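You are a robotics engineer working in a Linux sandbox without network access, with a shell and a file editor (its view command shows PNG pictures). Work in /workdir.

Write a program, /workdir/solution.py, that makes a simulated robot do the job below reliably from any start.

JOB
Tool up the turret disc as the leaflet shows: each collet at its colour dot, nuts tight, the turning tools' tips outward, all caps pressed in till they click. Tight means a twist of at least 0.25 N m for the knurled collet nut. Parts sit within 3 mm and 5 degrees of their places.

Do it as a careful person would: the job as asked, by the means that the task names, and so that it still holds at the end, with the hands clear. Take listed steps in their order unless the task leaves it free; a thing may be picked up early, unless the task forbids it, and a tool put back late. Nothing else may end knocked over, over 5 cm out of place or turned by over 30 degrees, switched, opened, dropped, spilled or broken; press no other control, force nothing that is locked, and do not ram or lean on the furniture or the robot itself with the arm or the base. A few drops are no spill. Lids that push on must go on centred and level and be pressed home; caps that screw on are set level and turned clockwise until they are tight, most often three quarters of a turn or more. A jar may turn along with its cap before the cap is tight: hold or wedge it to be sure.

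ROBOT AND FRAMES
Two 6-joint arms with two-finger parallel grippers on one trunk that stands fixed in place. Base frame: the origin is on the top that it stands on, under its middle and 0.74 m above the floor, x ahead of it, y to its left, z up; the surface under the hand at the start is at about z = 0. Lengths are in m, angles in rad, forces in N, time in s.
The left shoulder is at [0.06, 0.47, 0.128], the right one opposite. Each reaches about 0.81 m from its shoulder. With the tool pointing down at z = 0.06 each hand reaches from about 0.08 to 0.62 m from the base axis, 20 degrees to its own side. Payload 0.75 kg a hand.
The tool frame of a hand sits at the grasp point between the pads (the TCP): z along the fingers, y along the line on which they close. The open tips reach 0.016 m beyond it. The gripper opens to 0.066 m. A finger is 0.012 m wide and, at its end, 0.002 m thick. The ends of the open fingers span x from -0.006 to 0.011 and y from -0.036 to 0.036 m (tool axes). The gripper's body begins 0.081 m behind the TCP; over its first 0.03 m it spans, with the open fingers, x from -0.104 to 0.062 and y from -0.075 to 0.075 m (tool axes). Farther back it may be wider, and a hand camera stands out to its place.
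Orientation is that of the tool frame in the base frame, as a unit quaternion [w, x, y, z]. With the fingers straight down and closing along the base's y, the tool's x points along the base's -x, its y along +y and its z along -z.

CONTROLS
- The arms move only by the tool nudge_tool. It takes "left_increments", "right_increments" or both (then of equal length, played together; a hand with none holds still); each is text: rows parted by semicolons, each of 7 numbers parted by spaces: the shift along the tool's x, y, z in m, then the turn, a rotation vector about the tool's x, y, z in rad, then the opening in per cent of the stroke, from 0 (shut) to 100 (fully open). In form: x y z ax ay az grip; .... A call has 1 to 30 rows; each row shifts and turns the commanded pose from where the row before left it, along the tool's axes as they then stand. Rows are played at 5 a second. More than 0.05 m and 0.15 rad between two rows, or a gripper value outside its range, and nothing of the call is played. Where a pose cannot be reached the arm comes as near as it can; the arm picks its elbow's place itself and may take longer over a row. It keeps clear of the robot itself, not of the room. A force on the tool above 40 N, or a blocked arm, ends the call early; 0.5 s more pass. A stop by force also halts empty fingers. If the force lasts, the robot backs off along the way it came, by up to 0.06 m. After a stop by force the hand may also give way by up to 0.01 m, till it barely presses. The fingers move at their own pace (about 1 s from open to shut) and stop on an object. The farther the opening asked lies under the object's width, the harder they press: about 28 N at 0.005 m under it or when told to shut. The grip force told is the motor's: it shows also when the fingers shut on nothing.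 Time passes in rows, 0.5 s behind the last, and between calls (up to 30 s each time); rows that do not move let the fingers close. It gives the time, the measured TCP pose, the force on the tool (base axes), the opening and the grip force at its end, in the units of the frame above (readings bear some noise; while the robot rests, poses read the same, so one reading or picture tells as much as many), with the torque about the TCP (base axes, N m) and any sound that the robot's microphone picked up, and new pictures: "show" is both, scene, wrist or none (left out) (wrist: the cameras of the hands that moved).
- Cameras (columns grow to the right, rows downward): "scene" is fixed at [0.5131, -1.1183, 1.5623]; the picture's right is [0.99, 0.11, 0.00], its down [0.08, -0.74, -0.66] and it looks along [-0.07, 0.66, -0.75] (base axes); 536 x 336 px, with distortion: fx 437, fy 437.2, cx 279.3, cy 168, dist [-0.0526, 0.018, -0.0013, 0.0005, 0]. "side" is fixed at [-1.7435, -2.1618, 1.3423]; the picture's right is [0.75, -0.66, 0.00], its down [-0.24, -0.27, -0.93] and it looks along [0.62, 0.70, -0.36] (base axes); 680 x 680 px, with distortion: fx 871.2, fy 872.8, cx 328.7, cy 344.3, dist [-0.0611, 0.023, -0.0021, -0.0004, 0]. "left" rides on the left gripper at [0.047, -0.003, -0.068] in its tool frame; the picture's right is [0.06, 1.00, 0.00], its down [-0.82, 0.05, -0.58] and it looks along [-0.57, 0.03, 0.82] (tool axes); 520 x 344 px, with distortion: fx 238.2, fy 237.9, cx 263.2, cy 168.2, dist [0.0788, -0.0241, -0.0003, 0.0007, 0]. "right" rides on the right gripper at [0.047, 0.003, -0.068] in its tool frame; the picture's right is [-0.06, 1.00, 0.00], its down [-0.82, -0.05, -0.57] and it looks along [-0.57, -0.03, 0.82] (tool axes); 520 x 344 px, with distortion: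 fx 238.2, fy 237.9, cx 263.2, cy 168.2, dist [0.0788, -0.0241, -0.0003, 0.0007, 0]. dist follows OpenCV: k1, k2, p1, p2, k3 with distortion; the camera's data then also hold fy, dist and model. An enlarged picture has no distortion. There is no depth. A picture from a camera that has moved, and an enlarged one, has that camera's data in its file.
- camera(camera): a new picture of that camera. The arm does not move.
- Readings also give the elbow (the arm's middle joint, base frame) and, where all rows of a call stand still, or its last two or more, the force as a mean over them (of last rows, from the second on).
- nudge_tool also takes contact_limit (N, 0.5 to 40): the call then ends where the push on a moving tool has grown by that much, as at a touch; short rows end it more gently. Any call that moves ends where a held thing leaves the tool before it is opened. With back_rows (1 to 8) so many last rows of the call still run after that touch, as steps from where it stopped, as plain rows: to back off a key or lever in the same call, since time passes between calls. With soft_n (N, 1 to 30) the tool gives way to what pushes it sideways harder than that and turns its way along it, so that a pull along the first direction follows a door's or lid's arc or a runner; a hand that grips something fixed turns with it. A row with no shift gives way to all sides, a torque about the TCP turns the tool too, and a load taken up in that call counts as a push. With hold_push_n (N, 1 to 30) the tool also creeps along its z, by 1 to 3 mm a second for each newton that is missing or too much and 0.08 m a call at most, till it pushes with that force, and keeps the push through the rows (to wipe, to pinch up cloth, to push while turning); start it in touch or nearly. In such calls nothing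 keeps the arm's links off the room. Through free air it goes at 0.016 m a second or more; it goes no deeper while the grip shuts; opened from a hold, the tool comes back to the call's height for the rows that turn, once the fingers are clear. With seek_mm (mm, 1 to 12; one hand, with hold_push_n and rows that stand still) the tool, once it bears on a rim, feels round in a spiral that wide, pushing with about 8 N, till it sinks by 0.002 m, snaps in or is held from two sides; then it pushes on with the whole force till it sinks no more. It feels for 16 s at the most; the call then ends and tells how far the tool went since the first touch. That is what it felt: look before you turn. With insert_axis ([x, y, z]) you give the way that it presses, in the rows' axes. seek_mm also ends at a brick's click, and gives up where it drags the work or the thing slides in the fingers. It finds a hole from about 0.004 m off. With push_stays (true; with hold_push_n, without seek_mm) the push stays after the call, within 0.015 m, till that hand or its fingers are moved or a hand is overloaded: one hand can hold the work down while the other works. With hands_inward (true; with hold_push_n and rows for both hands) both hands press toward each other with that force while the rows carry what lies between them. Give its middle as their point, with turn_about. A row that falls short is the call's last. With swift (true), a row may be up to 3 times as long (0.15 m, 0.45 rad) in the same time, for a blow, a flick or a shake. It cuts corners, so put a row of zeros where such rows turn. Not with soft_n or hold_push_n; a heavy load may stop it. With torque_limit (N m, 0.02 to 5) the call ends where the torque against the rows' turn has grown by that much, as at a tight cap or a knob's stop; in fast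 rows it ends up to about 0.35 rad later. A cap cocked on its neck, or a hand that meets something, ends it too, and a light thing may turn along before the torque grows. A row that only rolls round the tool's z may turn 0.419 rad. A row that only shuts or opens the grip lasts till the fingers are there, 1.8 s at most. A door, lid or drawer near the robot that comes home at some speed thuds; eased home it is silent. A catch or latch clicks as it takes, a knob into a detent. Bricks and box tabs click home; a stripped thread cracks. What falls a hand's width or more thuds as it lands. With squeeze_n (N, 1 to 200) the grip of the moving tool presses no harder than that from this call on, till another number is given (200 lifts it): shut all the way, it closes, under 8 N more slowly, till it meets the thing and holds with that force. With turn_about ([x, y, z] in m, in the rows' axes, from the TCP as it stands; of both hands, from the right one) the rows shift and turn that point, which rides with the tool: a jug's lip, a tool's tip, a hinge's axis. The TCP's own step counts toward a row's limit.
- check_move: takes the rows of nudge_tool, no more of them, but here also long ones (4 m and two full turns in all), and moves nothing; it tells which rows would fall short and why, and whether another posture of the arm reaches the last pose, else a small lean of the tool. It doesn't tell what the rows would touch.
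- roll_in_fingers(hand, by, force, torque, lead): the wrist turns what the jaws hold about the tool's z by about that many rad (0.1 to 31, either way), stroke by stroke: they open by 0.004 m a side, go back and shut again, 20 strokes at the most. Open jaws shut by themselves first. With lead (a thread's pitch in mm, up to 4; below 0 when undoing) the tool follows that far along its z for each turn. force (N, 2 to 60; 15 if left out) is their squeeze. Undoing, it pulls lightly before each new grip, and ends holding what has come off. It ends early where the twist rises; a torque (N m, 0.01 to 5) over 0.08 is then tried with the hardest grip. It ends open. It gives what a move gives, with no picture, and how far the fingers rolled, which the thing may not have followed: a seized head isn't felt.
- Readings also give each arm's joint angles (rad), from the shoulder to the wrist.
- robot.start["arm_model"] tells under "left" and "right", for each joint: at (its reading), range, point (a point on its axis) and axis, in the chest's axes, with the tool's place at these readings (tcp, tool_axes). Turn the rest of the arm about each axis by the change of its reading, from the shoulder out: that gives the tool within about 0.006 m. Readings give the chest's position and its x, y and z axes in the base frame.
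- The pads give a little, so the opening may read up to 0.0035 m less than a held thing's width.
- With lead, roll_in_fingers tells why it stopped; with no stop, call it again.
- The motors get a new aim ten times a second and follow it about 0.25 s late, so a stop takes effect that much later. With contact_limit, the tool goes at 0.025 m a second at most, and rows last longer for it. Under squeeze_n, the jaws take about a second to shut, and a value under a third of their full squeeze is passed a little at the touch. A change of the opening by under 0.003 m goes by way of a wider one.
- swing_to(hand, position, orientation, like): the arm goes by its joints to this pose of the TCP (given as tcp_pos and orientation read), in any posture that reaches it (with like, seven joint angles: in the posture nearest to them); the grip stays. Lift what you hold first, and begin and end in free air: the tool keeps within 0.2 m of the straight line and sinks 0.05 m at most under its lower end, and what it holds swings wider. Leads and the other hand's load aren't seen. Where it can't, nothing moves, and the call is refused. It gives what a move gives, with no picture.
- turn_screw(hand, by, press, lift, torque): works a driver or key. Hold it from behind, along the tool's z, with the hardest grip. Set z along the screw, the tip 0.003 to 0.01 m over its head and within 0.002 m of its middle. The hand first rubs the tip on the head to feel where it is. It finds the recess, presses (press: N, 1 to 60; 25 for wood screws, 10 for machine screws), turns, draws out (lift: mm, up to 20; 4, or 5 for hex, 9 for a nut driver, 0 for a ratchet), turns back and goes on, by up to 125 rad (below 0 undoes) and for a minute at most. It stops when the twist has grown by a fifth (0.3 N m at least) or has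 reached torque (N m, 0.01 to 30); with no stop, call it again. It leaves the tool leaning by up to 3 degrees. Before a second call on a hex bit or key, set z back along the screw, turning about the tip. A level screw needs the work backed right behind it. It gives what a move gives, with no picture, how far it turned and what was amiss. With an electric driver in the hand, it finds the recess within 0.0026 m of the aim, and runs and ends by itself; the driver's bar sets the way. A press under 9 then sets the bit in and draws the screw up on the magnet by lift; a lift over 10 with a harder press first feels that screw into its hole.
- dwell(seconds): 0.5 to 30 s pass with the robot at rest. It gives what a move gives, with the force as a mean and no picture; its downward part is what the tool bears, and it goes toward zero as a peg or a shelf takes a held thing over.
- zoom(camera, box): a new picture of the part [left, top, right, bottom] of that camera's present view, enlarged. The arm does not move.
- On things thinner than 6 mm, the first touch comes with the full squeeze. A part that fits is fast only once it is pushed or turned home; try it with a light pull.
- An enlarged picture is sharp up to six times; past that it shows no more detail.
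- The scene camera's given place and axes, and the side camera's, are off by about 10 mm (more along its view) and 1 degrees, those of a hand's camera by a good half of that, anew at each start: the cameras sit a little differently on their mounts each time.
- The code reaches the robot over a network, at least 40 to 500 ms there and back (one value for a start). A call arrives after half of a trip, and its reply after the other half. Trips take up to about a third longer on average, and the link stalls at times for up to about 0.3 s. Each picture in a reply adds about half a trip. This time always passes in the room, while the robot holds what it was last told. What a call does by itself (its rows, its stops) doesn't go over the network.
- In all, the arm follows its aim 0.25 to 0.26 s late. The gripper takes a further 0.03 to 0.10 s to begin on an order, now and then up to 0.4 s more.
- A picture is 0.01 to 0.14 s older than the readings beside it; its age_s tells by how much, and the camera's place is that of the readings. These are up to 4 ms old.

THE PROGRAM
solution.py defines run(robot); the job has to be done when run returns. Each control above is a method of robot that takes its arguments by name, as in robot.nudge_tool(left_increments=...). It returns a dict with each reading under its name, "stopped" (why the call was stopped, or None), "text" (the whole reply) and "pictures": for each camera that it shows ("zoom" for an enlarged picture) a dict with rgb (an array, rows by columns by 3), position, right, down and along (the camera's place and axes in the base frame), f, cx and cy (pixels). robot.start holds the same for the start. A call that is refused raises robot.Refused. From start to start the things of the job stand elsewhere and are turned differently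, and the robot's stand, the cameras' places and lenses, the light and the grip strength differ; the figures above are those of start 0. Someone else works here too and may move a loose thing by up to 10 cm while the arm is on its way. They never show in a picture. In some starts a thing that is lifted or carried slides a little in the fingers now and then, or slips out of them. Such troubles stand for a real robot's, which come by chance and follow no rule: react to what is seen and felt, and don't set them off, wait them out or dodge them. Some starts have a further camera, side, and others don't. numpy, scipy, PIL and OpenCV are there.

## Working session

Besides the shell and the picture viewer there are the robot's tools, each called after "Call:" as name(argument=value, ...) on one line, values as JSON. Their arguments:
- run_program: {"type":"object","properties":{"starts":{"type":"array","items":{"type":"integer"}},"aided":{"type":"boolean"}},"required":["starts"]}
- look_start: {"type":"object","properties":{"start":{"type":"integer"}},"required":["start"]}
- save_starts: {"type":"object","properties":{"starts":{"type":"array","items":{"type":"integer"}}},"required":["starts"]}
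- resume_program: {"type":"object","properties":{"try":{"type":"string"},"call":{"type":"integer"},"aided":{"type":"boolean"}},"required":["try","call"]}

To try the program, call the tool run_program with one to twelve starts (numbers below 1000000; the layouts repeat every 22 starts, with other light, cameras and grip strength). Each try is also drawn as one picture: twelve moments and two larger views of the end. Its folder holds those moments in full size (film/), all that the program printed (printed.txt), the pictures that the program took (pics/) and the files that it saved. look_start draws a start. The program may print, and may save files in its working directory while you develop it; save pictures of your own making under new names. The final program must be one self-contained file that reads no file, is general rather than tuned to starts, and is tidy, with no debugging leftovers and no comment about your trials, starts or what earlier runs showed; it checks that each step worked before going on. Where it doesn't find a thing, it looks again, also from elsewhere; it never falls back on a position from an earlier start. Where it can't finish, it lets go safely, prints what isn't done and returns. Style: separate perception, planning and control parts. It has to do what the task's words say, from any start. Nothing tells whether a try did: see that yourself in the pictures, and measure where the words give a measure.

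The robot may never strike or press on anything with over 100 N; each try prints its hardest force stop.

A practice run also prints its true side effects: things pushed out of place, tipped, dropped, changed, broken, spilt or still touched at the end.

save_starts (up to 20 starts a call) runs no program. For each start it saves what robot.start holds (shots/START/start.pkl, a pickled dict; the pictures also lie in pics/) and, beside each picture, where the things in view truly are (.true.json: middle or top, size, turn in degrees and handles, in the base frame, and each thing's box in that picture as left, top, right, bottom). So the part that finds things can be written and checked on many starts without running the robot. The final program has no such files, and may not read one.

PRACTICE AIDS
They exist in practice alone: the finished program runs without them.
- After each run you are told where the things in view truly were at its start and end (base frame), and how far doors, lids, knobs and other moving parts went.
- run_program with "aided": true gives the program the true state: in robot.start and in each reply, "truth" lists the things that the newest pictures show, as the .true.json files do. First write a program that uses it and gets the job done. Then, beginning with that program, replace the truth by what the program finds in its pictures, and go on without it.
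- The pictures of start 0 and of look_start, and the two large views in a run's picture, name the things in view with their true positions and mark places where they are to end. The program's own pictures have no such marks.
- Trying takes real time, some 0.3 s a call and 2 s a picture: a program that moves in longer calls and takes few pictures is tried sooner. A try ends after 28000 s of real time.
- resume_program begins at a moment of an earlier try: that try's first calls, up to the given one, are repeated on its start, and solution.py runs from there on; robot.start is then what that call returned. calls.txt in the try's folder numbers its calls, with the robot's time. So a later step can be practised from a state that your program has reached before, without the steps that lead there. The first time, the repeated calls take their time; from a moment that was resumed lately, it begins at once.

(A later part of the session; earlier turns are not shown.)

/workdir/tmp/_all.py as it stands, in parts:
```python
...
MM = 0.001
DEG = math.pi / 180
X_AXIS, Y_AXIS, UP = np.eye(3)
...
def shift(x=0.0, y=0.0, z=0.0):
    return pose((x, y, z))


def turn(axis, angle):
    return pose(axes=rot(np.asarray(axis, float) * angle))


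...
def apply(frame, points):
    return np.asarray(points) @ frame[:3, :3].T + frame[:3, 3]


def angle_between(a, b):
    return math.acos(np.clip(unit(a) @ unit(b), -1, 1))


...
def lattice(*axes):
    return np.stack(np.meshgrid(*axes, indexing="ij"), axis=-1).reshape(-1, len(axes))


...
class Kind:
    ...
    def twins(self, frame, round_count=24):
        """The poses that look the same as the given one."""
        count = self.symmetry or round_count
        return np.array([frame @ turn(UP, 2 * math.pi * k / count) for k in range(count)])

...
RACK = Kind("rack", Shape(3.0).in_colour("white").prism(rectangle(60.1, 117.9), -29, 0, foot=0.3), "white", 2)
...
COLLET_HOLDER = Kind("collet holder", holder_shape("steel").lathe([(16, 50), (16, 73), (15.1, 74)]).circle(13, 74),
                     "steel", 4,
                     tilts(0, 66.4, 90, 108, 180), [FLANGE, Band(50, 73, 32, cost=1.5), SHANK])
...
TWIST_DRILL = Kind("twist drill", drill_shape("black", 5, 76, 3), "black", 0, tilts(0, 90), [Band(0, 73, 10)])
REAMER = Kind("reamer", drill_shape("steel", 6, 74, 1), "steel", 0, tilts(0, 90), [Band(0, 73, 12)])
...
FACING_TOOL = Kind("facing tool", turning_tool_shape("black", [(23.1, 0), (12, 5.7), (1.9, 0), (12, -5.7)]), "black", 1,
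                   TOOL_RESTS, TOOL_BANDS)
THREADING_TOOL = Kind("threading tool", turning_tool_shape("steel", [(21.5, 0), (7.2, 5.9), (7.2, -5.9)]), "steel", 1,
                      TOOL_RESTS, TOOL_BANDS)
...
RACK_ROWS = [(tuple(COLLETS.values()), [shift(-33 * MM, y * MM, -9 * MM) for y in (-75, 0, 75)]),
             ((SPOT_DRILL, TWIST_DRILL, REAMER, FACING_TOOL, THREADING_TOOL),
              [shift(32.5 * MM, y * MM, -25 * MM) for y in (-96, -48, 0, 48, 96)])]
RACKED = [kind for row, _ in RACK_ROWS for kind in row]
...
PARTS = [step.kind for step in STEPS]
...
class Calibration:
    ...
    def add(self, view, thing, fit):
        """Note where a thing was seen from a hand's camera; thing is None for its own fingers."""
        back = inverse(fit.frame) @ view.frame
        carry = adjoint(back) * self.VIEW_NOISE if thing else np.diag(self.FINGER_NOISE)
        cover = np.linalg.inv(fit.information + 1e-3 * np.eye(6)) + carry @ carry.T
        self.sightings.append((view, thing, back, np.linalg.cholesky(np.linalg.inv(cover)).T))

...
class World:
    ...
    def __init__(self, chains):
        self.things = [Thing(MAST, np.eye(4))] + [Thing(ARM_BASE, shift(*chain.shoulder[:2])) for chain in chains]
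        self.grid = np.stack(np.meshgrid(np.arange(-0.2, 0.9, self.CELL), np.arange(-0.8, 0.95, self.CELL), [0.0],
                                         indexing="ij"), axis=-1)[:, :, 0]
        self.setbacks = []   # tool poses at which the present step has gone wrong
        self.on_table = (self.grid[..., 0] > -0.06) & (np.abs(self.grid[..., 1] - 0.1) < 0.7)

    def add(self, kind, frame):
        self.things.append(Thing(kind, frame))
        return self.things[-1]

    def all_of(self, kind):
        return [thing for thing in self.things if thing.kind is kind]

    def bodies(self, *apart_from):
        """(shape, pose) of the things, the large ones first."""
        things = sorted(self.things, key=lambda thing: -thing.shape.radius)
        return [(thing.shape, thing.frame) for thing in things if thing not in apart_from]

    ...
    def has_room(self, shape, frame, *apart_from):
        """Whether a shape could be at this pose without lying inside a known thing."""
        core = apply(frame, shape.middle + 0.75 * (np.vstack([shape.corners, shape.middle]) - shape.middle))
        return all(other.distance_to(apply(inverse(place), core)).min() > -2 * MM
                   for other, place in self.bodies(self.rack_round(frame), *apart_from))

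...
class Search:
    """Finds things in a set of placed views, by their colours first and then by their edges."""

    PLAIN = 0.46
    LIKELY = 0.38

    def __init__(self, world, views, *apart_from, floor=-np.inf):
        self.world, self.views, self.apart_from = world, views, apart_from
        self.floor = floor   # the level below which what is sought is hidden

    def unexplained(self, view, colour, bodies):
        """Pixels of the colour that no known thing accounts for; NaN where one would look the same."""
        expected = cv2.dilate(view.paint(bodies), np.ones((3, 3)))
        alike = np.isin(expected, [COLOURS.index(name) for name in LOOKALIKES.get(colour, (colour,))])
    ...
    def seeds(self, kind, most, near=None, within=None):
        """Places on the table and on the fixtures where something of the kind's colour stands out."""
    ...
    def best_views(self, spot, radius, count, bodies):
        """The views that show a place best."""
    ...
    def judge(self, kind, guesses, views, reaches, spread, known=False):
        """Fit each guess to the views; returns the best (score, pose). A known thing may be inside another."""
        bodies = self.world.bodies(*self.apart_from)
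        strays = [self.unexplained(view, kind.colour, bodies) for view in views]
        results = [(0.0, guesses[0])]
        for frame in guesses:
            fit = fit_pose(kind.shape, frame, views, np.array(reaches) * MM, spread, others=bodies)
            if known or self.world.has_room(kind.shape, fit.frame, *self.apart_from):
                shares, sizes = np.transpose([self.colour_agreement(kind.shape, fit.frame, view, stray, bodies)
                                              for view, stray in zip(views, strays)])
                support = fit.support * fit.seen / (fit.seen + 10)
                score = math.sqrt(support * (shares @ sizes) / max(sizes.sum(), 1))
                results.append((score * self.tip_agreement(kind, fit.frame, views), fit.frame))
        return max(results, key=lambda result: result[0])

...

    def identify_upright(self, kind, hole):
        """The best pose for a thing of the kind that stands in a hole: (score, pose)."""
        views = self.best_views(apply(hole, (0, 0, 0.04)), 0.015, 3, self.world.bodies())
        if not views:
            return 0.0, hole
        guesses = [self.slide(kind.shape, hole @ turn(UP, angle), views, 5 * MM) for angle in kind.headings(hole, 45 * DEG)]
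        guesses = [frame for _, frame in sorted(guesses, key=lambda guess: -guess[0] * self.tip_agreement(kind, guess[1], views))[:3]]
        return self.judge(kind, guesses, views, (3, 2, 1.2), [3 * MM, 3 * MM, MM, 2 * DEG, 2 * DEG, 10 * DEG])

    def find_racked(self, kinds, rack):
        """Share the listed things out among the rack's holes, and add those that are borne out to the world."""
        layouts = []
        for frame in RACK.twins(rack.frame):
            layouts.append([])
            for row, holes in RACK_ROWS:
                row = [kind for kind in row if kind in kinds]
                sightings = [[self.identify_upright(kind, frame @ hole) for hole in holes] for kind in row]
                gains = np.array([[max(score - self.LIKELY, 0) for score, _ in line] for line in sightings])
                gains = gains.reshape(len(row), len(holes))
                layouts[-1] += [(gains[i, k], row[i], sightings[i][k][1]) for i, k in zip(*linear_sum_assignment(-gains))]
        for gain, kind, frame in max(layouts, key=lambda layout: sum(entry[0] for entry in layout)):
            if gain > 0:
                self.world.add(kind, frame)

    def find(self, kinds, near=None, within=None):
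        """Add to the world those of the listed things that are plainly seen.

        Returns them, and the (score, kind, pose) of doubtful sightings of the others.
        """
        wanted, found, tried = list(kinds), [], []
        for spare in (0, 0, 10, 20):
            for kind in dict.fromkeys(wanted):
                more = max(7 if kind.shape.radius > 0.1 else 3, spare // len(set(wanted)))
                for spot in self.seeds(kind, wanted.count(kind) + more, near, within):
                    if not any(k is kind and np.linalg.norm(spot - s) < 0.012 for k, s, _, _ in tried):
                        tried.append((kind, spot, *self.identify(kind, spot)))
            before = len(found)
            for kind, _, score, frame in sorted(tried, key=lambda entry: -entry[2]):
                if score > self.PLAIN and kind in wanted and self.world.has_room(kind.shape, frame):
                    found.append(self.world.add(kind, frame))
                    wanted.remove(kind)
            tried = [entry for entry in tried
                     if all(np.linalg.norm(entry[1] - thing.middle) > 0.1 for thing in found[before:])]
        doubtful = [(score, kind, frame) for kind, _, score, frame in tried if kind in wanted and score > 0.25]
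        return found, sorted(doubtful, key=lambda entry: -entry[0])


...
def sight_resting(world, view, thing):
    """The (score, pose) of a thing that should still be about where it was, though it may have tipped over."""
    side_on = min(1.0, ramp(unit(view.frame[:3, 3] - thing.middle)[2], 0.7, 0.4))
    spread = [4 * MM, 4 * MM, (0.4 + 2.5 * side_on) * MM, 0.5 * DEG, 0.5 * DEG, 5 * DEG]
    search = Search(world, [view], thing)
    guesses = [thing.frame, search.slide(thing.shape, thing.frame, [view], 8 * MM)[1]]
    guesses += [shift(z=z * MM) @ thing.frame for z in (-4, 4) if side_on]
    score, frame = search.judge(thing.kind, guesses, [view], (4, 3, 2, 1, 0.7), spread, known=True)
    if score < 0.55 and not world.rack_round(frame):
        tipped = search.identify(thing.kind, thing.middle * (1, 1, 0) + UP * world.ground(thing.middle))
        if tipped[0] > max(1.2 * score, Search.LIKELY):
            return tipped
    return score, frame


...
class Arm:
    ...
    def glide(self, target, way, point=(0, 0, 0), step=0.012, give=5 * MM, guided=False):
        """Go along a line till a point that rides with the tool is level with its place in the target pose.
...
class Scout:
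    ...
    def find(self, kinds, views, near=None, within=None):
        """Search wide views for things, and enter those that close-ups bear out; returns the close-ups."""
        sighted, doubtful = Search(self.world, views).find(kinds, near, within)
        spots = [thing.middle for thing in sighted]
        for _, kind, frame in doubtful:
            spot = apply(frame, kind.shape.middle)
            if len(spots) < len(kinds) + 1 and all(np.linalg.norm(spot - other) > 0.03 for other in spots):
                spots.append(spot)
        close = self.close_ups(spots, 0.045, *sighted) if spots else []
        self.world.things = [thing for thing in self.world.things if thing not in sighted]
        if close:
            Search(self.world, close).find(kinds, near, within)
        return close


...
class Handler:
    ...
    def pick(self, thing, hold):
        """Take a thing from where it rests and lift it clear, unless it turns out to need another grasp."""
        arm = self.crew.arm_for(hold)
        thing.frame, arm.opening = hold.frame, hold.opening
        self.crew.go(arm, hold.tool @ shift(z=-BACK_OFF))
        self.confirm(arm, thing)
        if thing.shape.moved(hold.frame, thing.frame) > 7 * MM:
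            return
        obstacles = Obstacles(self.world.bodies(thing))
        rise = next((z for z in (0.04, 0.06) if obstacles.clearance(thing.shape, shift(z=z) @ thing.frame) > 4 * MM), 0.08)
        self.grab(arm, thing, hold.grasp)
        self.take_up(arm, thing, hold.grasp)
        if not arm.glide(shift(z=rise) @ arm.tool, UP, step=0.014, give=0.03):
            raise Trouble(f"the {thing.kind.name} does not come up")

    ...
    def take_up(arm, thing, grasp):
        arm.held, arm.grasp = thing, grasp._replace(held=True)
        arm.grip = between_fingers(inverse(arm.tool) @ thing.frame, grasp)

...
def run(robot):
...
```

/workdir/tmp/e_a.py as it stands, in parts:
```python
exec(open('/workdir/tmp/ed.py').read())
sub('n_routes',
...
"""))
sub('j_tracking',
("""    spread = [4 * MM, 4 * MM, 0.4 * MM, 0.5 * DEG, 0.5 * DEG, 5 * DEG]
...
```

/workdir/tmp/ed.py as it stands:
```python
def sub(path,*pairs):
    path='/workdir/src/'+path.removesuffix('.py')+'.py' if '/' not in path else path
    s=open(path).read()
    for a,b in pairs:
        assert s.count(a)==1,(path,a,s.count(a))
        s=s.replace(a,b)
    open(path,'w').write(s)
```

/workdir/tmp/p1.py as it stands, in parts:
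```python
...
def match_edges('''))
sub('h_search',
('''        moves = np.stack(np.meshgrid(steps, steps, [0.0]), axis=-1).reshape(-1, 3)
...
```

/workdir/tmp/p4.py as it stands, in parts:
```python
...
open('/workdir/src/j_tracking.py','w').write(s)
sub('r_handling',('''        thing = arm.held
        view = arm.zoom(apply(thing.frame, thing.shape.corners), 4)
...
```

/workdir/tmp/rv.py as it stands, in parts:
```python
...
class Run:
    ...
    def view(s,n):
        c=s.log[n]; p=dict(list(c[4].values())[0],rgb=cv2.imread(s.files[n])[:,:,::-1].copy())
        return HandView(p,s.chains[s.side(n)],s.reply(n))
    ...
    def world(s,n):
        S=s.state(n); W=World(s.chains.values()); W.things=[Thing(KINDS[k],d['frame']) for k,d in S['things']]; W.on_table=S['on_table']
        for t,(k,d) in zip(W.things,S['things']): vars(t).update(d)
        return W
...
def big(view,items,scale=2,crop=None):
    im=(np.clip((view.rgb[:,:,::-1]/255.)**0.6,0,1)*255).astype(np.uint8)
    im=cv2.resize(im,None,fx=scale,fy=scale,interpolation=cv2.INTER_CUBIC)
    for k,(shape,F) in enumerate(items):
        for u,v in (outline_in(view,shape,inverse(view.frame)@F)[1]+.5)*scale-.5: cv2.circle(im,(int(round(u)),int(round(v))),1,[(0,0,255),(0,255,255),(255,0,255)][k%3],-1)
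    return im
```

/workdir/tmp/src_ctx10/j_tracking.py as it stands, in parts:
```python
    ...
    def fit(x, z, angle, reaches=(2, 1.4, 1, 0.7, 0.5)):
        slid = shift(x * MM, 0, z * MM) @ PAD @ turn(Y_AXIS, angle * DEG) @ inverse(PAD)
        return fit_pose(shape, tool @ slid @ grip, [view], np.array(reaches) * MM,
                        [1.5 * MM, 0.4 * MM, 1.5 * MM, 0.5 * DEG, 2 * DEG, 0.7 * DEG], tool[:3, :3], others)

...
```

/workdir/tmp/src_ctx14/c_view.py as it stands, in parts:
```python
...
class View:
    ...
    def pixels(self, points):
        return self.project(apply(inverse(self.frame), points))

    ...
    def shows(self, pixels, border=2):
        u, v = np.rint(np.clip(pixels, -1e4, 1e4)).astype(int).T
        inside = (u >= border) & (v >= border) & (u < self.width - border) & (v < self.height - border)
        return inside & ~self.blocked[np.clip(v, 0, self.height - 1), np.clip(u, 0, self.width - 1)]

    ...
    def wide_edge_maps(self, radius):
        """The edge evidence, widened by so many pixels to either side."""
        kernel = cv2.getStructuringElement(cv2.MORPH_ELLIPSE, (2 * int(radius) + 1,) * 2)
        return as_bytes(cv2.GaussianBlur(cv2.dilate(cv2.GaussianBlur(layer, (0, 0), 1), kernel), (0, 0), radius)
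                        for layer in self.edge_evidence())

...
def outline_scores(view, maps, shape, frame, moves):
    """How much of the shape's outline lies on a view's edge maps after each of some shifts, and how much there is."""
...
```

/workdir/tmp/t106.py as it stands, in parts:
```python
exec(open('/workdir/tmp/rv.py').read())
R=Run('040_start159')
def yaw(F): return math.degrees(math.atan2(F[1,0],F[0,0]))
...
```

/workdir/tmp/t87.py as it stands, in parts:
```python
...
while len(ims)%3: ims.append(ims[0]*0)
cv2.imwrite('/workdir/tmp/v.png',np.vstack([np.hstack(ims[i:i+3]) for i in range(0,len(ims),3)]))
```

```bash
cd /workdir && cat > tmp/t113.py <<'EOF'
exec(open('/workdir/tmp/rv.py').read())
def test(run,a,b,after):
    R=Run(run); W=R.world(after); W.things=[t for t in W.things if t.fitted or t.kind not in RACKED]
    ns=[n for n in range(a,b) if n in R.files and R.log[n][1]=='zoom']; V=[R.view(n) for n in ns]; print(ns)
    rack=W.all_of(RACK)[0]; S=Search(W,V)
    for F in RACK.twins(rack.frame):
        for kind in (TWIST_DRILL,REAMER,FACING_TOOL,THREADING_TOOL):
            print(kind.name,['%.2f'%S.identify_upright(kind,F@h)[0] for h in RACK_ROWS[1][1]])
test('040_start156',1285,1317,1333)
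test('040_start162',1235,1264,1277)
EOF
python tmp/t113.py; sed -n 1,200p src/c_view.py | grep -n "def coloured" -A40
```

```text
[1305, 1306, 1307, 1309, 1310, 1312, 1315]
twist drill ['0.32', '0.25', '0.28', '0.17', '0.14']
reamer ['0.37', '0.21', '0.20', '0.20', '0.17']
facing tool ['0.48', '0.14', '0.12', '0.11', '0.13']
threading tool ['0.47', '0.12', '0.11', '0.11', '0.11']
twist drill ['0.15', '0.12', '0.22', '0.14', '0.16']
reamer ['0.15', '0.11', '0.23', '0.12', '0.17']
facing tool ['0.08', '0.10', '0.14', '0.07', '0.10']
threading tool ['0.09', '0.10', '0.12', '0.07', '0.09']
[1258, 1259, 1260, 1262, 1263]
twist drill ['0.30', '0.45', '0.23', '0.21', '0.20']
reamer ['0.38', '0.29', '0.20', '0.15', '0.20']
facing tool ['0.35', '0.65', '0.12', '0.11', '0.11']
threading tool ['0.51', '0.38', '0.12', '0.11', '0.12']
twist drill ['0.16', '0.16', '0.22', '0.14', '0.23']
reamer ['0.17', '0.16', '0.19', '0.15', '0.24']
facing tool ['0.09', '0.07', '0.15', '0.09', '0.09']
threading tool ['0.10', '0.08', '0.13', '0.09', '0.10']
135:    def coloured(self, name):
136-        """The pixels that may be of a colour."""
137-        return self.colour_bits & (1 << COLOURS.index(name)) > 0
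138-
139-    @cached_property
140-    def colour_bits(self):
141-        rgb = cv2.GaussianBlur(self.rgb, (0, 0), 0.7) * self.gains
142-        hsv = cv2.cvtColor(np.clip(rgb, 0, 255).astype(np.uint8), cv2.COLOR_RGB2HSV)
143-        hue, saturation, value = cv2.split(hsv)
144-        table = (hue > 80) & (hue < 99) & (saturation > 62) & (value > 38)
145-        pale = saturation < 62
146-        golden = (hue > 16) & (hue < 52) & (saturation > 100) & (value > 30)
147-        masks = {"table": table, "gold": golden, "brass": golden,
148-                 "yellow": (hue > 16) & (hue < 36) & (saturation > 110) & (value > 45),
149-                 "red": ((hue < 6) | (hue > 172)) & (saturation > 110) & (value > 60),
150-                 "orange": (hue >= 6) & (hue <= 16) & (saturation > 140) & (value > 80),
151-                 "green": (hue > 54) & (hue < 78) & (saturation > 95) & (value > 45),
152-                 "blue": (hue > 101) & (hue < 125) & (saturation > 105) & (value > 55),
153-                 "black": ~table & (value < 92) & ((saturation < 105) | (value < 45)),
154-                 "white": pale & (value > 125), "grey": pale & (value > 55), "steel": pale & (value > 55)}
155-        return sum(masks[name].astype(np.uint16) << number for number, name in enumerate(COLOURS))
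156-
157-
158-class HandView(View):
159-    """A hand camera's picture, placed by the arm's calibration, with the fingers masked out."""
160-
161-    def __init__(self, picture, chain, reply):
162-        super().__init__(picture)
163-        self.chain = chain
164-        self.reading = chain.read_tool(reply)
165-        self.gap = reply[chain.side + "_finger_gap"]
166-        self.relocate()
167-
168-    def relocate(self):
169-        self.frame = self.chain.true_camera(self.reading)
170-        self.gains = self.chain.camera_gains
171-        fingers = self.paint([(finger_shape(round(self.gap / MM, 1)), self.frame @ inverse(self.chain.true_mount()))])
172-        margin = int(self.focal[0] / (110 if self.chain.calibrated else 22))
173-        self.blocked = cv2.dilate(fingers, np.ones((2 * margin + 1, 2 * margin + 1))) > 0
174-        self.__dict__.pop("colour_bits", None)
175-
```

```bash
cd /workdir && python - <<'EOF'
exec(open('/workdir/tmp/ed.py').read())
sub('g_world',("""        self.setbacks = []   # tool poses at which the present step has gone wrong
""","""        self.setbacks = []   # tool poses at which the present step has gone wrong
        self.handled = set()   # the kinds of thing that a hand has taken up
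"""))
sub('r_handling',("""        self.take_up(arm, thing, hold.grasp)
        if not arm.glide(shift(z=rise)""","""        self.take_up(arm, thing, hold.grasp)
        self.world.handled.add(thing.kind)
        if not arm.glide(shift(z=rise)"""))
sub('h_search',('''        """Share the listed things out among the rack's holes, and add those that are borne out to the world."""
''','''        """Share the listed things out among the rack's holes, and add those that are borne out to the world.

        Of two things that look alike, the one that no hand has taken out is the likelier to be there.
        """
'''),
("""                gains = np.array([[max(score - self.LIKELY, 0) for score, _ in line] for line in sightings])
                gains = gains.reshape(len(row), len(holes))
""","""                gains = np.array([[(score - self.LIKELY + 0.3 * (kind not in self.world.handled)) * (score > self.LIKELY)
                                   for score, _ in line] for kind, line in zip(row, sightings)]).reshape(len(row), len(holes))
"""))
EOF
cat > tmp/t114.py <<'EOF'
exec(open('/workdir/tmp/rv.py').read())
R=Run('040_start159'); W=R.world(1063)
spot=np.array([0.375,0.481,0.032])
ns=[n for n in range(796,1063) if n in R.files]
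good=[]
for n in ns:
    v=R.view(n); px=v.pixels(spot[None])
    if v.shows(px).all(): good.append((v.focal[0]/np.linalg.norm(v.frame[:3,3]-spot),n,R.log[n][1],px[0],v))
good.sort(key=lambda g:-g[0]); print(len(ns),[(int(g[0]),g[1],g[2]) for g in good])
ims=[]
for m,n,_,px,v in good[:8]:
    r=int(m*0.07); M=np.array([[190/r,0,190-px[0]*190/r],[0,190/r,190-px[1]*190/r]])
    im=cv2.warpAffine(v.rgb[:,:,::-1],M,(380,380),flags=cv2.INTER_CUBIC); cv2.putText(im,str(n),(4,16),0,.55,(0,255,255),2); ims.append(im)
while len(ims)<8: ims.append(np.zeros_like(ims[0]))
cv2.imwrite('/workdir/tmp/v.png',np.vstack([np.hstack(ims[:4]),np.hstack(ims[4:])]))
wide=[R.view(n) for n in ns if R.log[n][1]=='camera'][:28]
S=Search(W,wide); print([np.round(s*1e3) for s in S.seeds(COLLET_HOLDER,8)])
EOF
python tmp/t114.py; sed -n 1,134p src/c_view.py | grep -n "def outline_scores" -A25;  sed -n 175,300p src/c_view.py
```

```text
124 [(2326, 1060, 'zoom'), (2308, 1061, 'zoom'), (2298, 925, 'zoom'), (2289, 861, 'zoom'), (2287, 992, 'zoom'), (2285, 859, 'zoom'), (2278, 862, 'zoom'), (2234, 990, 'zoom'), (2173, 927, 'zoom'), (681, 892, 'camera'), (660, 1006, 'camera'), (660, 800, 'camera'), (646, 937, 'camera'), (641, 929, 'camera'), (624, 1023, 'camera'), (596, 864, 'camera'), (592, 943, 'camera'), (588, 816, 'camera'), (580, 998, 'camera'), (563, 939, 'camera'), (550, 798, 'camera'), (542, 1002, 'camera'), (539, 868, 'camera'), (468, 931, 'camera'), (457, 802, 'camera'), (450, 870, 'camera'), (438, 945, 'camera'), (428, 933, 'camera'), (296, 837, 'camera'), (291, 898, 'camera'), (290, 1033, 'camera'), (281, 1047, 'camera'), (250, 841, 'camera'), (210, 857, 'camera'), (207, 970, 'camera'), (204, 964, 'camera'), (192, 896, 'camera')]
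[array([ 430., -235.,   29.]), array([380., 485.,   0.]), array([ 435., -265.,   29.]), array([ 425., -205.,   29.]), array([ 400., -225.,   29.]), array([ 460., -335.,   29.]), array([370., 455.,  38.]), array([ 480., -360.,   29.])]

    def on_hand(self):
        """The same view, placed in the tool's frame."""
        view = copy.copy(self)
        view.frame = self.chain.true_mount()
        return view


def outline_in(view, shape, in_camera, others=()):
    """The shape's visible edge points with their pixels, picture normals and weights.

    others lists (shape, pose in the camera) of things that may stand in the way.
    """
    points, tangents, weights = shape.seen_from(inverse(in_camera)[:3, 3])
    spots = apply(in_camera, points)
    pixels = view.project(spots)
    steps = view.project(apply(in_camera, points + tangents * 1e-4)) - pixels
    keep = view.shows(pixels) & (spots[:, 2] > 0.01)
    middle = apply(in_camera, shape.middle)
    for other, frame in others:
        centre = apply(frame, other.middle)
        nearest = middle * np.clip(centre @ middle / (middle @ middle), 0, 1)
        if np.linalg.norm(centre - nearest) < other.radius + shape.radius:
            back = inverse(frame)
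            keep[keep] = ~other.hides(apply(back, spots[keep]), back[:3, 3])
    return points[keep], pixels[keep], unit(steps[keep, ::-1] * (1, -1)), weights[keep]


def outline_scores(view, maps, shape, frame, moves):
    """How much of the shape's outline lies on a view's edge maps after each of some shifts, and how much there is."""
    into = inverse(view.frame)
    points, _, normals, weights = outline_in(view, shape, into @ frame)
    some = slice(None, None, len(points) // 60 + 1)
    u, v = np.rint(view.project(apply(into @ frame, points[some]) + (moves @ into[:3, :3].T)[:, None])).astype(int).T
    bins = np.rint(np.arctan2(normals[some, 1:], normals[some, :1]) * 8 / math.pi).astype(int) % 8
    return weights[some] @ maps[bins, v.clip(0, view.height - 1), u.clip(0, view.width - 1)] / 255, weights[some].sum()


def vivid_agreement(views, shape, frame, floor=-np.inf):
    """How well a shape's brightly coloured part covers such pixels in and beside its outline, from 0 to 1."""
    colour = next((solid.colour for solid in shape.solids if solid.colour in VIVID), None)
    both, either = 6.0, 6.0   # in square millimetres
    for view in views if colour else ():
        scale = view.focal[0] * MM / np.linalg.norm(apply(frame, shape.middle) - view.frame[:3, 3])
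        painted = view.paint([(shape, frame)], floor)
        near = cv2.dilate(painted, np.ones((2 * int(6 * scale) + 1,) * 2)) > 0
        expected, seen = (painted == COLOURS.index(colour)) & ~view.blocked, view.coloured(colour) & near & ~view.blocked
        both, either = both + (expected & seen).sum() / scale ** 2, either + (expected | seen).sum() / scale ** 2
    return both / either


def match_edges(view, shape, in_camera, reach, others=()):
    """For each visible edge point, the picture's best edge within reach pixels.

    Returns the points, their normals, the matched pixels, the matches' weights
    and the points' own weights.
    """
    points, pixels, normals, weights = outline_in(view, shape, in_camera, others)
    if not len(points):
        return points, normals, pixels, weights, weights
    reach = max(2, int(round(reach)))
    strength = view.edge_profiles(pixels, normals, reach + 1)
    left, middle, right = strength[:, :-2], strength[:, 1:-1], strength[:, 2:]
    offsets = np.arange(-reach, reach + 1)
    quality = np.clip((middle - view.grain) / (middle + view.grain), 0, 1) * ((middle >= left) & (middle > right))
    best = np.argmax(quality * np.exp(-0.5 * (offsets / (0.7 * reach)) ** 2), axis=1)
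    pick = np.arange(len(points)), best
    fine = 0.5 * (left - right)[pick] / np.minimum((left - 2 * middle + right)[pick], -1e-6)
    found = pixels + normals * (offsets[best] + np.clip(fine, -0.5, 0.5))[:, None]
    return points, normals, found, weights * quality[pick] * view.shows(found), weights
```

View /workdir/tmp/v.png

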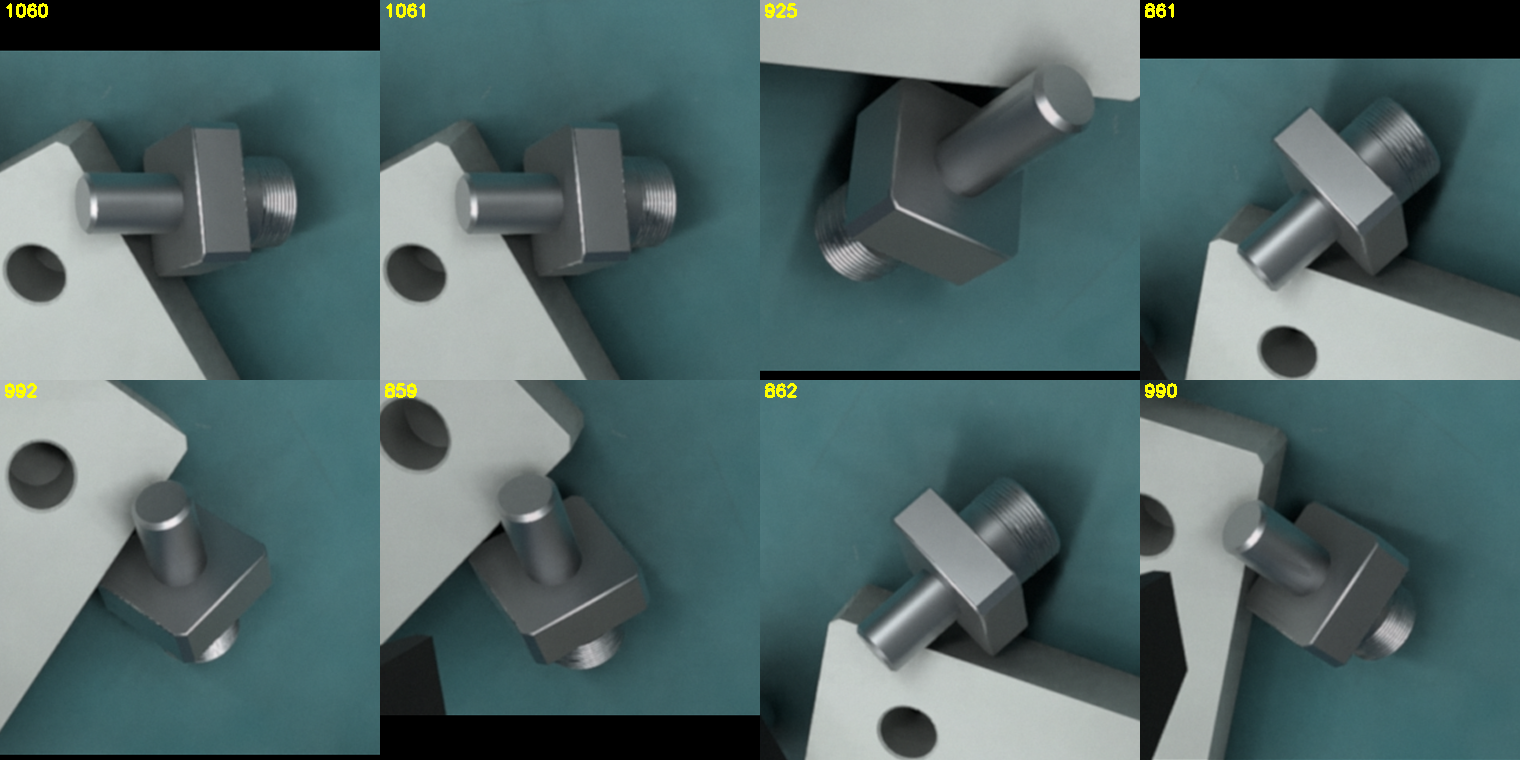

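```bash
cd /workdir && grep -n "edge_maps" -B2 -A16 src/c_view.py | sed -n 1,60p; python - <<'EOF'
exec(open('/workdir/tmp/ed.py').read())
sub('h_search',('''    def identify_upright(self, kind, hole):''','''    def identify_leaning(self, kind, middle):
        """The best pose, at any tilt, for a thing of the kind whose middle is near a point: (score, pose)."""
        shape, steps = kind.shape, np.arange(-12, 13, 4) * MM
        views = self.best_views(middle, shape.radius, 3, self.world.bodies())
        if not views:
            return 0.0, shift(*middle)
        maps = [view.wide_edge_maps(2 * MM * view.focal[0] / np.linalg.norm(view.frame[:3, 3] - middle)) for view in views]
        moves, guesses = lattice(steps, steps, steps + 4 * MM), []
        for angles in itertools.product(range(0, 360, 15), range(15, 180, 15), range(0, 360 // (kind.symmetry or 360), 30)):
            heading, tilt, spin = np.array(angles) * DEG
            frame = shift(*middle) @ turn(UP, heading) @ turn(Y_AXIS, tilt) @ turn(UP, spin) @ shift(*-shape.middle)
            scores, totals = zip(*(outline_scores(view, edges, shape, frame, moves) for view, edges in zip(views, maps)))
            guesses.append((sum(scores).max() / (sum(totals) + 10), shift(*moves[sum(scores).argmax()]) @ frame))
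        guesses = [frame for _, frame in sorted(guesses, key=lambda guess: -guess[0])[:30]]
        return self.judge(kind, guesses, views, (6, 4, 3, 2, 1.5, 1), [6 * MM] * 3 + [12 * DEG] * 3)

    def identify_upright(self, kind, hole):'''))
EOF
cat > tmp/t115.py <<'EOF'
exec(open('/workdir/tmp/rv.py').read())
R=Run('040_start159'); W=R.world(1063); kind=COLLET_HOLDER; ims=[]
for a,b in ((850,863),(915,928),(980,993),(1050,1063)):
    V=[R.view(n) for n in range(a,b) if n in R.files and R.log[n][1]=='zoom']
    S=Search(W,V); t=time.time(); found,doubt=S.find([kind]); print(len(V),found,[('%.2f'%s,np.round(apply(F,k.shape.middle)*1e3)) for s,k,F in doubt],'%.0fs'%(time.time()-t))
    for s,k,F in doubt[:3]:
        t=time.time(); sc,G=S.identify_leaning(k,apply(F,k.shape.middle)); print('   %.2f'%sc,np.round(apply(G,k.shape.middle)*1e3),'tilt %.0f'%(angle_between(G[:3,2],UP)/DEG),'%.0fs'%(time.time()-t),flush=True)
EOF
python tmp/t115.py
```

```text
92-    @property
93-    @lru_cache(maxsize=24)
94:    def edge_maps(self):
95-        """The edge evidence, blurred as suits a search among far things."""
96-        blur = max(1.0, self.focal[0] / 300)
97-        return as_bytes(cv2.GaussianBlur(layer, (0, 0), blur) * blur ** 0.7 for layer in self.edge_evidence())
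98-
99:    def wide_edge_maps(self, radius):
100-        """The edge evidence, widened by so many pixels to either side."""
101-        kernel = cv2.getStructuringElement(cv2.MORPH_ELLIPSE, (2 * int(radius) + 1,) * 2)
102-        return as_bytes(cv2.GaussianBlur(cv2.dilate(cv2.GaussianBlur(layer, (0, 0), 1), kernel), (0, 0), radius)
103-                        for layer in self.edge_evidence())
104-
105-    def box_round(self, pixels, most_zoom):
106-        """A part of the picture, of its own proportions, that holds the pixels."""
107-        size = np.array([self.width, self.height])
108-        low, high = pixels.min(axis=0) - 4, pixels.max(axis=0) + 4
109-        span = size * np.clip(((high - low) / size).max(), 1 / most_zoom, 1)
110-        corner = np.clip((low + high - span) / 2, 0, size - span)
111-        return [int(value) for value in (*corner, *(corner + span))]
112-
113-    def silhouette(self, solid, frame, floor):
114-        """Corner pixels of the area that a solid covers above a level, or None if it is out of sight."""
115-        spots = apply(frame, solid.skin)
3 [] [('0.43', array([379., 478.,  37.])), ('0.42', array([372., 482.,  26.])), ('0.42', array([389., 481.,  23.])), ('0.41', array([368., 482.,  22.])), ('0.39', array([383., 504.,  37.])), ('0.38', array([389., 494.,  26.]))] 5s
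   0.58 [377. 478.  34.] tilt 120 5s
   0.59 [377. 478.  35.] tilt 121 5s
   0.58 [377. 478.  34.] tilt 120 6s
2 [] [('0.41', array([385., 503.,  25.])), ('0.41', array([396., 475.,  26.])), ('0.40', array([387., 484.,  27.])), ('0.37', array([368., 481.,  22.])), ('0.36', array([401., 471.,  60.])), ('0.35', array([370., 497.,  23.])), ('0.34', array([367., 478.,  23.]))] 3s
   0.36 [376. 490.  15.] tilt 106 4s
   0.46 [381. 476.  29.] tilt 122 4s
   0.52 [379. 477.  31.] tilt 120 4s
2 [] [('0.42', array([378., 480.,  37.])), ('0.42', array([381., 479.,  36.])), ('0.42', array([376., 479.,  37.])), ('0.40', array([396., 476.,  26.])), ('0.38', array([367., 481.,  24.])), ('0.38', array([382., 502.,  23.]))] 3s
   0.55 [377. 477.  36.] tilt 120 4s
   0.54 [377. 477.  36.] tilt 120 4s
   0.53 [378. 478.  34.] tilt 120 4s
2 [] [('0.46', array([399., 484.,  26.])), ('0.45', array([383., 503.,  26.])), ('0.44', array([368., 484.,  24.])), ('0.43', array([396., 478.,  27.])), ('0.37', array([397., 496.,  23.])), ('0.36', array([394., 474.,  60.]))] 3s
   0.40 [385. 489.  18.] tilt 27 4s
   0.44 [386. 503.  20.] tilt 166 4s
   0.66 [378. 477.  32.] tilt 121 4s
```

```bash
cd /workdir && python - <<'EOF'
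exec(open('/workdir/tmp/ed.py').read())
sub('h_search',
("np.arange(-12, 13, 4) * MM\n        views = self.best_views(middle","np.arange(-16, 17, 4) * MM\n        views = self.best_views(middle"),
("lattice(steps, steps, steps + 4 * MM), []","lattice(steps, steps, steps[2:]), []"),
('''    def find(self, kinds, near=None, within=None):
        """Add to the world those of the listed things that are plainly seen.

        Returns them, and the (score, kind, pose) of doubtful sightings of the others.
        """
        wanted, found, tried = list(kinds), [], []
''','''    def leaning(self, sightings, searched):
        """Further sightings at any tilt, where those of a thing that may have been dropped leave doubt."""
        for kind, spot, score, frame in sorted(sightings, key=lambda entry: -entry[2]):
            middle = apply(frame, kind.shape.middle)
            if (kind in self.world.handled and score > 0.3 and len(searched) < 6
                    and all(np.linalg.norm(middle - other) > 0.015 for other in searched)):
                if score < self.CLEAR:
                    searched.append(middle)
                    score, frame = self.identify_leaning(kind, middle)
                    yield kind, spot, 0.92 * score, frame
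                if score >= self.CLEAR:
                    return

    def find(self, kinds, near=None, within=None, close=False):
        """Add to the world those of the listed things that are plainly seen; in close views, at any tilt.

        Returns them, and the (score, kind, pose) of doubtful sightings of the others.
        """
        wanted, found, tried, searched = list(kinds), [], [], []
'''),
('''            before = len(found)
''','''            tried += self.leaning([entry for entry in tried if entry[0] in wanted], searched) if close else []
            before = len(found)
'''),
('''    PLAIN = 0.46
    LIKELY = 0.38
''','''    CLEAR, PLAIN, LIKELY = 0.55, 0.46, 0.38
'''))
sub('q_scout',("Search(self.world, close).find(kinds, near, within)","Search(self.world, close).find(kinds, near, within, close=True)"))
sub('j_tracking',("if score < 0.55 and not","if score < Search.CLEAR and not"))
EOF
cat > tmp/t115.py <<'EOF'
exec(open('/workdir/tmp/rv.py').read())
def groups(R,a,b):
    out=[];last=None
    for n in range(a,b):
        if n in R.files:
            if R.log[n][1]=='zoom':
                if last!='zoom': out.append([])
                out[-1].append(n)
            last=R.log[n][1]
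    return out
def test(run,a,b,kind,state=None):
    R=Run(run)
    for g in groups(R,a,b):
        W=R.world(state or b); W.handled={kind}; W.things=[t for t in W.things if t.fitted or t.kind is not kind]
        S=Search(W,[R.view(n) for n in g]); t=time.time(); log=[]
        o=S.identify_leaning
        def f(k,m): r=o(k,m); log.append('%.2f'%r[0]); return r
        S.identify_leaning=f
        found,doubt=S.find([kind],close=True)
        print(run[-3:],g,kind.name,[(np.round(t.middle*1e3),round(angle_between(t.frame[:3,2],UP)/DEG)) for t in found],['%.2f'%d[0] for d in doubt[:3]],log,'%.0fs'%(time.time()-t),flush=True)
if sys.argv[1]=='0':
    test('040_start159',797,1063,COLLET_HOLDER)
    test('040_start159',497,519,COLLET_HOLDER,1063)
    test('040_start161',849,900,REAMER,848)
else:
    test('040_start162',1281,1333,FACING_TOOL,1277)
    test('040_start156',1272,1316,FACING_TOOL,1268)
    test('040_start156',1712,2003,THREADING_TOOL)
EOF
(python tmp/t115.py 0 > tmp/o0.txt 2>&1 & python tmp/t115.py 1 > tmp/o1.txt 2>&1; wait); cat tmp/o0.txt tmp/o1.txt
```

```text
159 [859, 861, 862] collet holder [(array([377., 478.,  34.]), 120)] [] ['0.58'] 12s
159 [925, 927] collet holder [(array([379., 477.,  32.]), 121)] [] ['0.39', '0.54', '0.51'] 18s
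159 [990, 992, 994, 996] collet holder [(array([377., 477.,  36.]), 120)] [] ['0.55', '0.57'] 12s
159 [1060, 1061] collet holder [(array([379., 477.,  31.]), 121)] [] ['0.64'] 7s
159 [512, 513, 515, 517] collet holder [(array([378., 478.,  34.]), 122)] [] ['0.55'] 9s
161 [884, 885, 886, 888, 889, 890, 893, 895, 898] reamer [(array([227., -40.,   5.]), 88)] [] [] 1s
162 [1323, 1324, 1325, 1327, 1328, 1329, 1331] facing tool [(array([ 130., -100.,   14.]), 89)] [] [] 3s
156 [1305, 1306, 1307, 1309, 1310, 1312, 1315] facing tool [] ['0.42', '0.42', '0.30'] ['0.46', '0.45'] 27s
156 [1777, 1778, 1779, 1781, 1782, 1783] threading tool [] [] [] 1s
156 [1845, 1846, 1848, 1849, 1851, 1853] threading tool [(array([347.,  33.,  73.]), 90)] [] ['0.39'] 7s
156 [1916, 1917, 1918, 1920, 1921, 1924, 1927, 1929] threading tool [] ['0.30', '0.25'] [] 3s
156 [1991, 1992, 1993, 1995, 1996, 1997, 1999, 2000, 2002] threading tool [] ['0.26'] [] 5s
```

```bash
cd /workdir && cat > tmp/t116.py <<'EOF'
exec(open('/workdir/tmp/rv.py').read())
R=Run('040_start156'); kind=THREADING_TOOL
W=R.world(2003); W.handled={kind}; print([(t.kind.name,t.fitted) for t in W.things if not t.fitted])
V=[R.view(n) for n in [1845, 1846, 1848, 1849, 1851, 1853]]
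S=Search(W,V); o=S.identify
def f(k,s): r=o(k,s); print(np.round(s*1e3),'%.2f'%r[0],np.round(apply(r[1],k.shape.middle)*1e3)); return r
S.identify=f
found,doubt=S.find([kind],close=True)
ims=[big(v,[(t.shape,t.frame) for t in found],1) for v in V]
h=max(i.shape[0] for i in ims); w=max(i.shape[1] for i in ims); ims=[np.pad(i,((0,h-i.shape[0]),(0,w-i.shape[1]),(0,0))) for i in ims]
cv2.imwrite('/workdir/tmp/v.png',np.vstack([np.hstack(ims[:3]),np.hstack(ims[3:])]))
EOF
python tmp/t116.py
```

```text
[('mast', False), ('arm base', False), ('arm base', False), ('disc', False), ('leaflet', False), ('plate', False), ('rack', False)]
[365.  25.  59.] 0.47 [347.  33.  73.]
[360. 180.  68.] 0.24 [369. 187.  75.]
```

View /workdir/tmp/v.png

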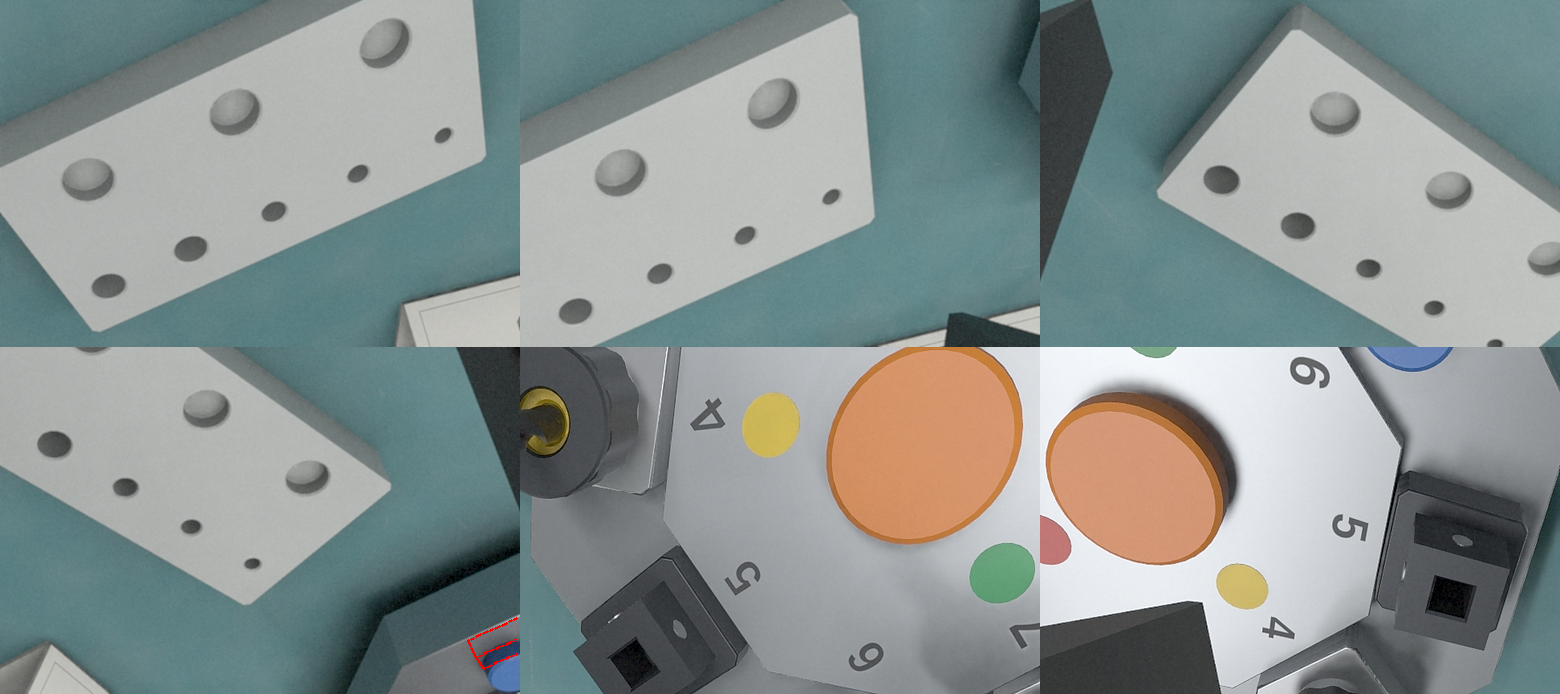

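```bash
cd /workdir && python - <<'EOF'
exec(open('/workdir/tmp/ed.py').read())
sub('h_search',
("""            if known or self.world.has_room(kind.shape, fit.frame, *self.apart_from):
""","""            in_view = max(view.shows(view.pixels(apply(fit.frame, kind.shape.corners))).mean() for view in views)
            if known or (in_view > 0.6 * (kind in PARTS) and self.world.has_room(kind.shape, fit.frame, *self.apart_from)):
"""))
EOF
cat > tmp/t116.py <<'EOF'
exec(open('/workdir/tmp/rv.py').read())
R=Run('040_start156'); kind=FACING_TOOL
W=R.world(1268); W.handled={kind}; W.things=[t for t in W.things if t.kind is not kind]
spot=np.array([.272,-.175,.015])
V=[R.view(n) for n in range(1272,1316) if n in R.files and R.log[n][1]=='zoom']; print(len(V))
V=[v for v in V if v.shows(v.pixels(spot[None])).all()]; print(len(V))
S=Search(W,V); 
found,doubt=S.find([kind],close=True); print([(round(d[0],2),np.round(apply(d[2],kind.shape.middle)*1e3)) for d in doubt])
F=found[0].frame if found else doubt[0][2]
wide=[R.view(n) for n in range(1272,1304) if n in R.files and R.log[n][1]=='camera']
f2,d2=Search(W,wide).find([kind]); print([np.round(t.middle*1e3) for t in f2],[(round(d[0],2),np.round(apply(d[2],kind.shape.middle)*1e3)) for d in d2])
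ims=[big(v,[(kind.shape,F)],1) for v in V[:3]]
cv2.imwrite('/workdir/tmp/v.png',np.hstack([i[:340] for i in ims]))
EOF
python tmp/t116.py
```

```text
7
0
[]Traceback (most recent call last):
  File "/workdir/tmp/t116.py", line 9, in <module>
    F=found[0].frame if found else doubt[0][2]
                                   ~~~~~^^^
IndexError: list index out of range
```

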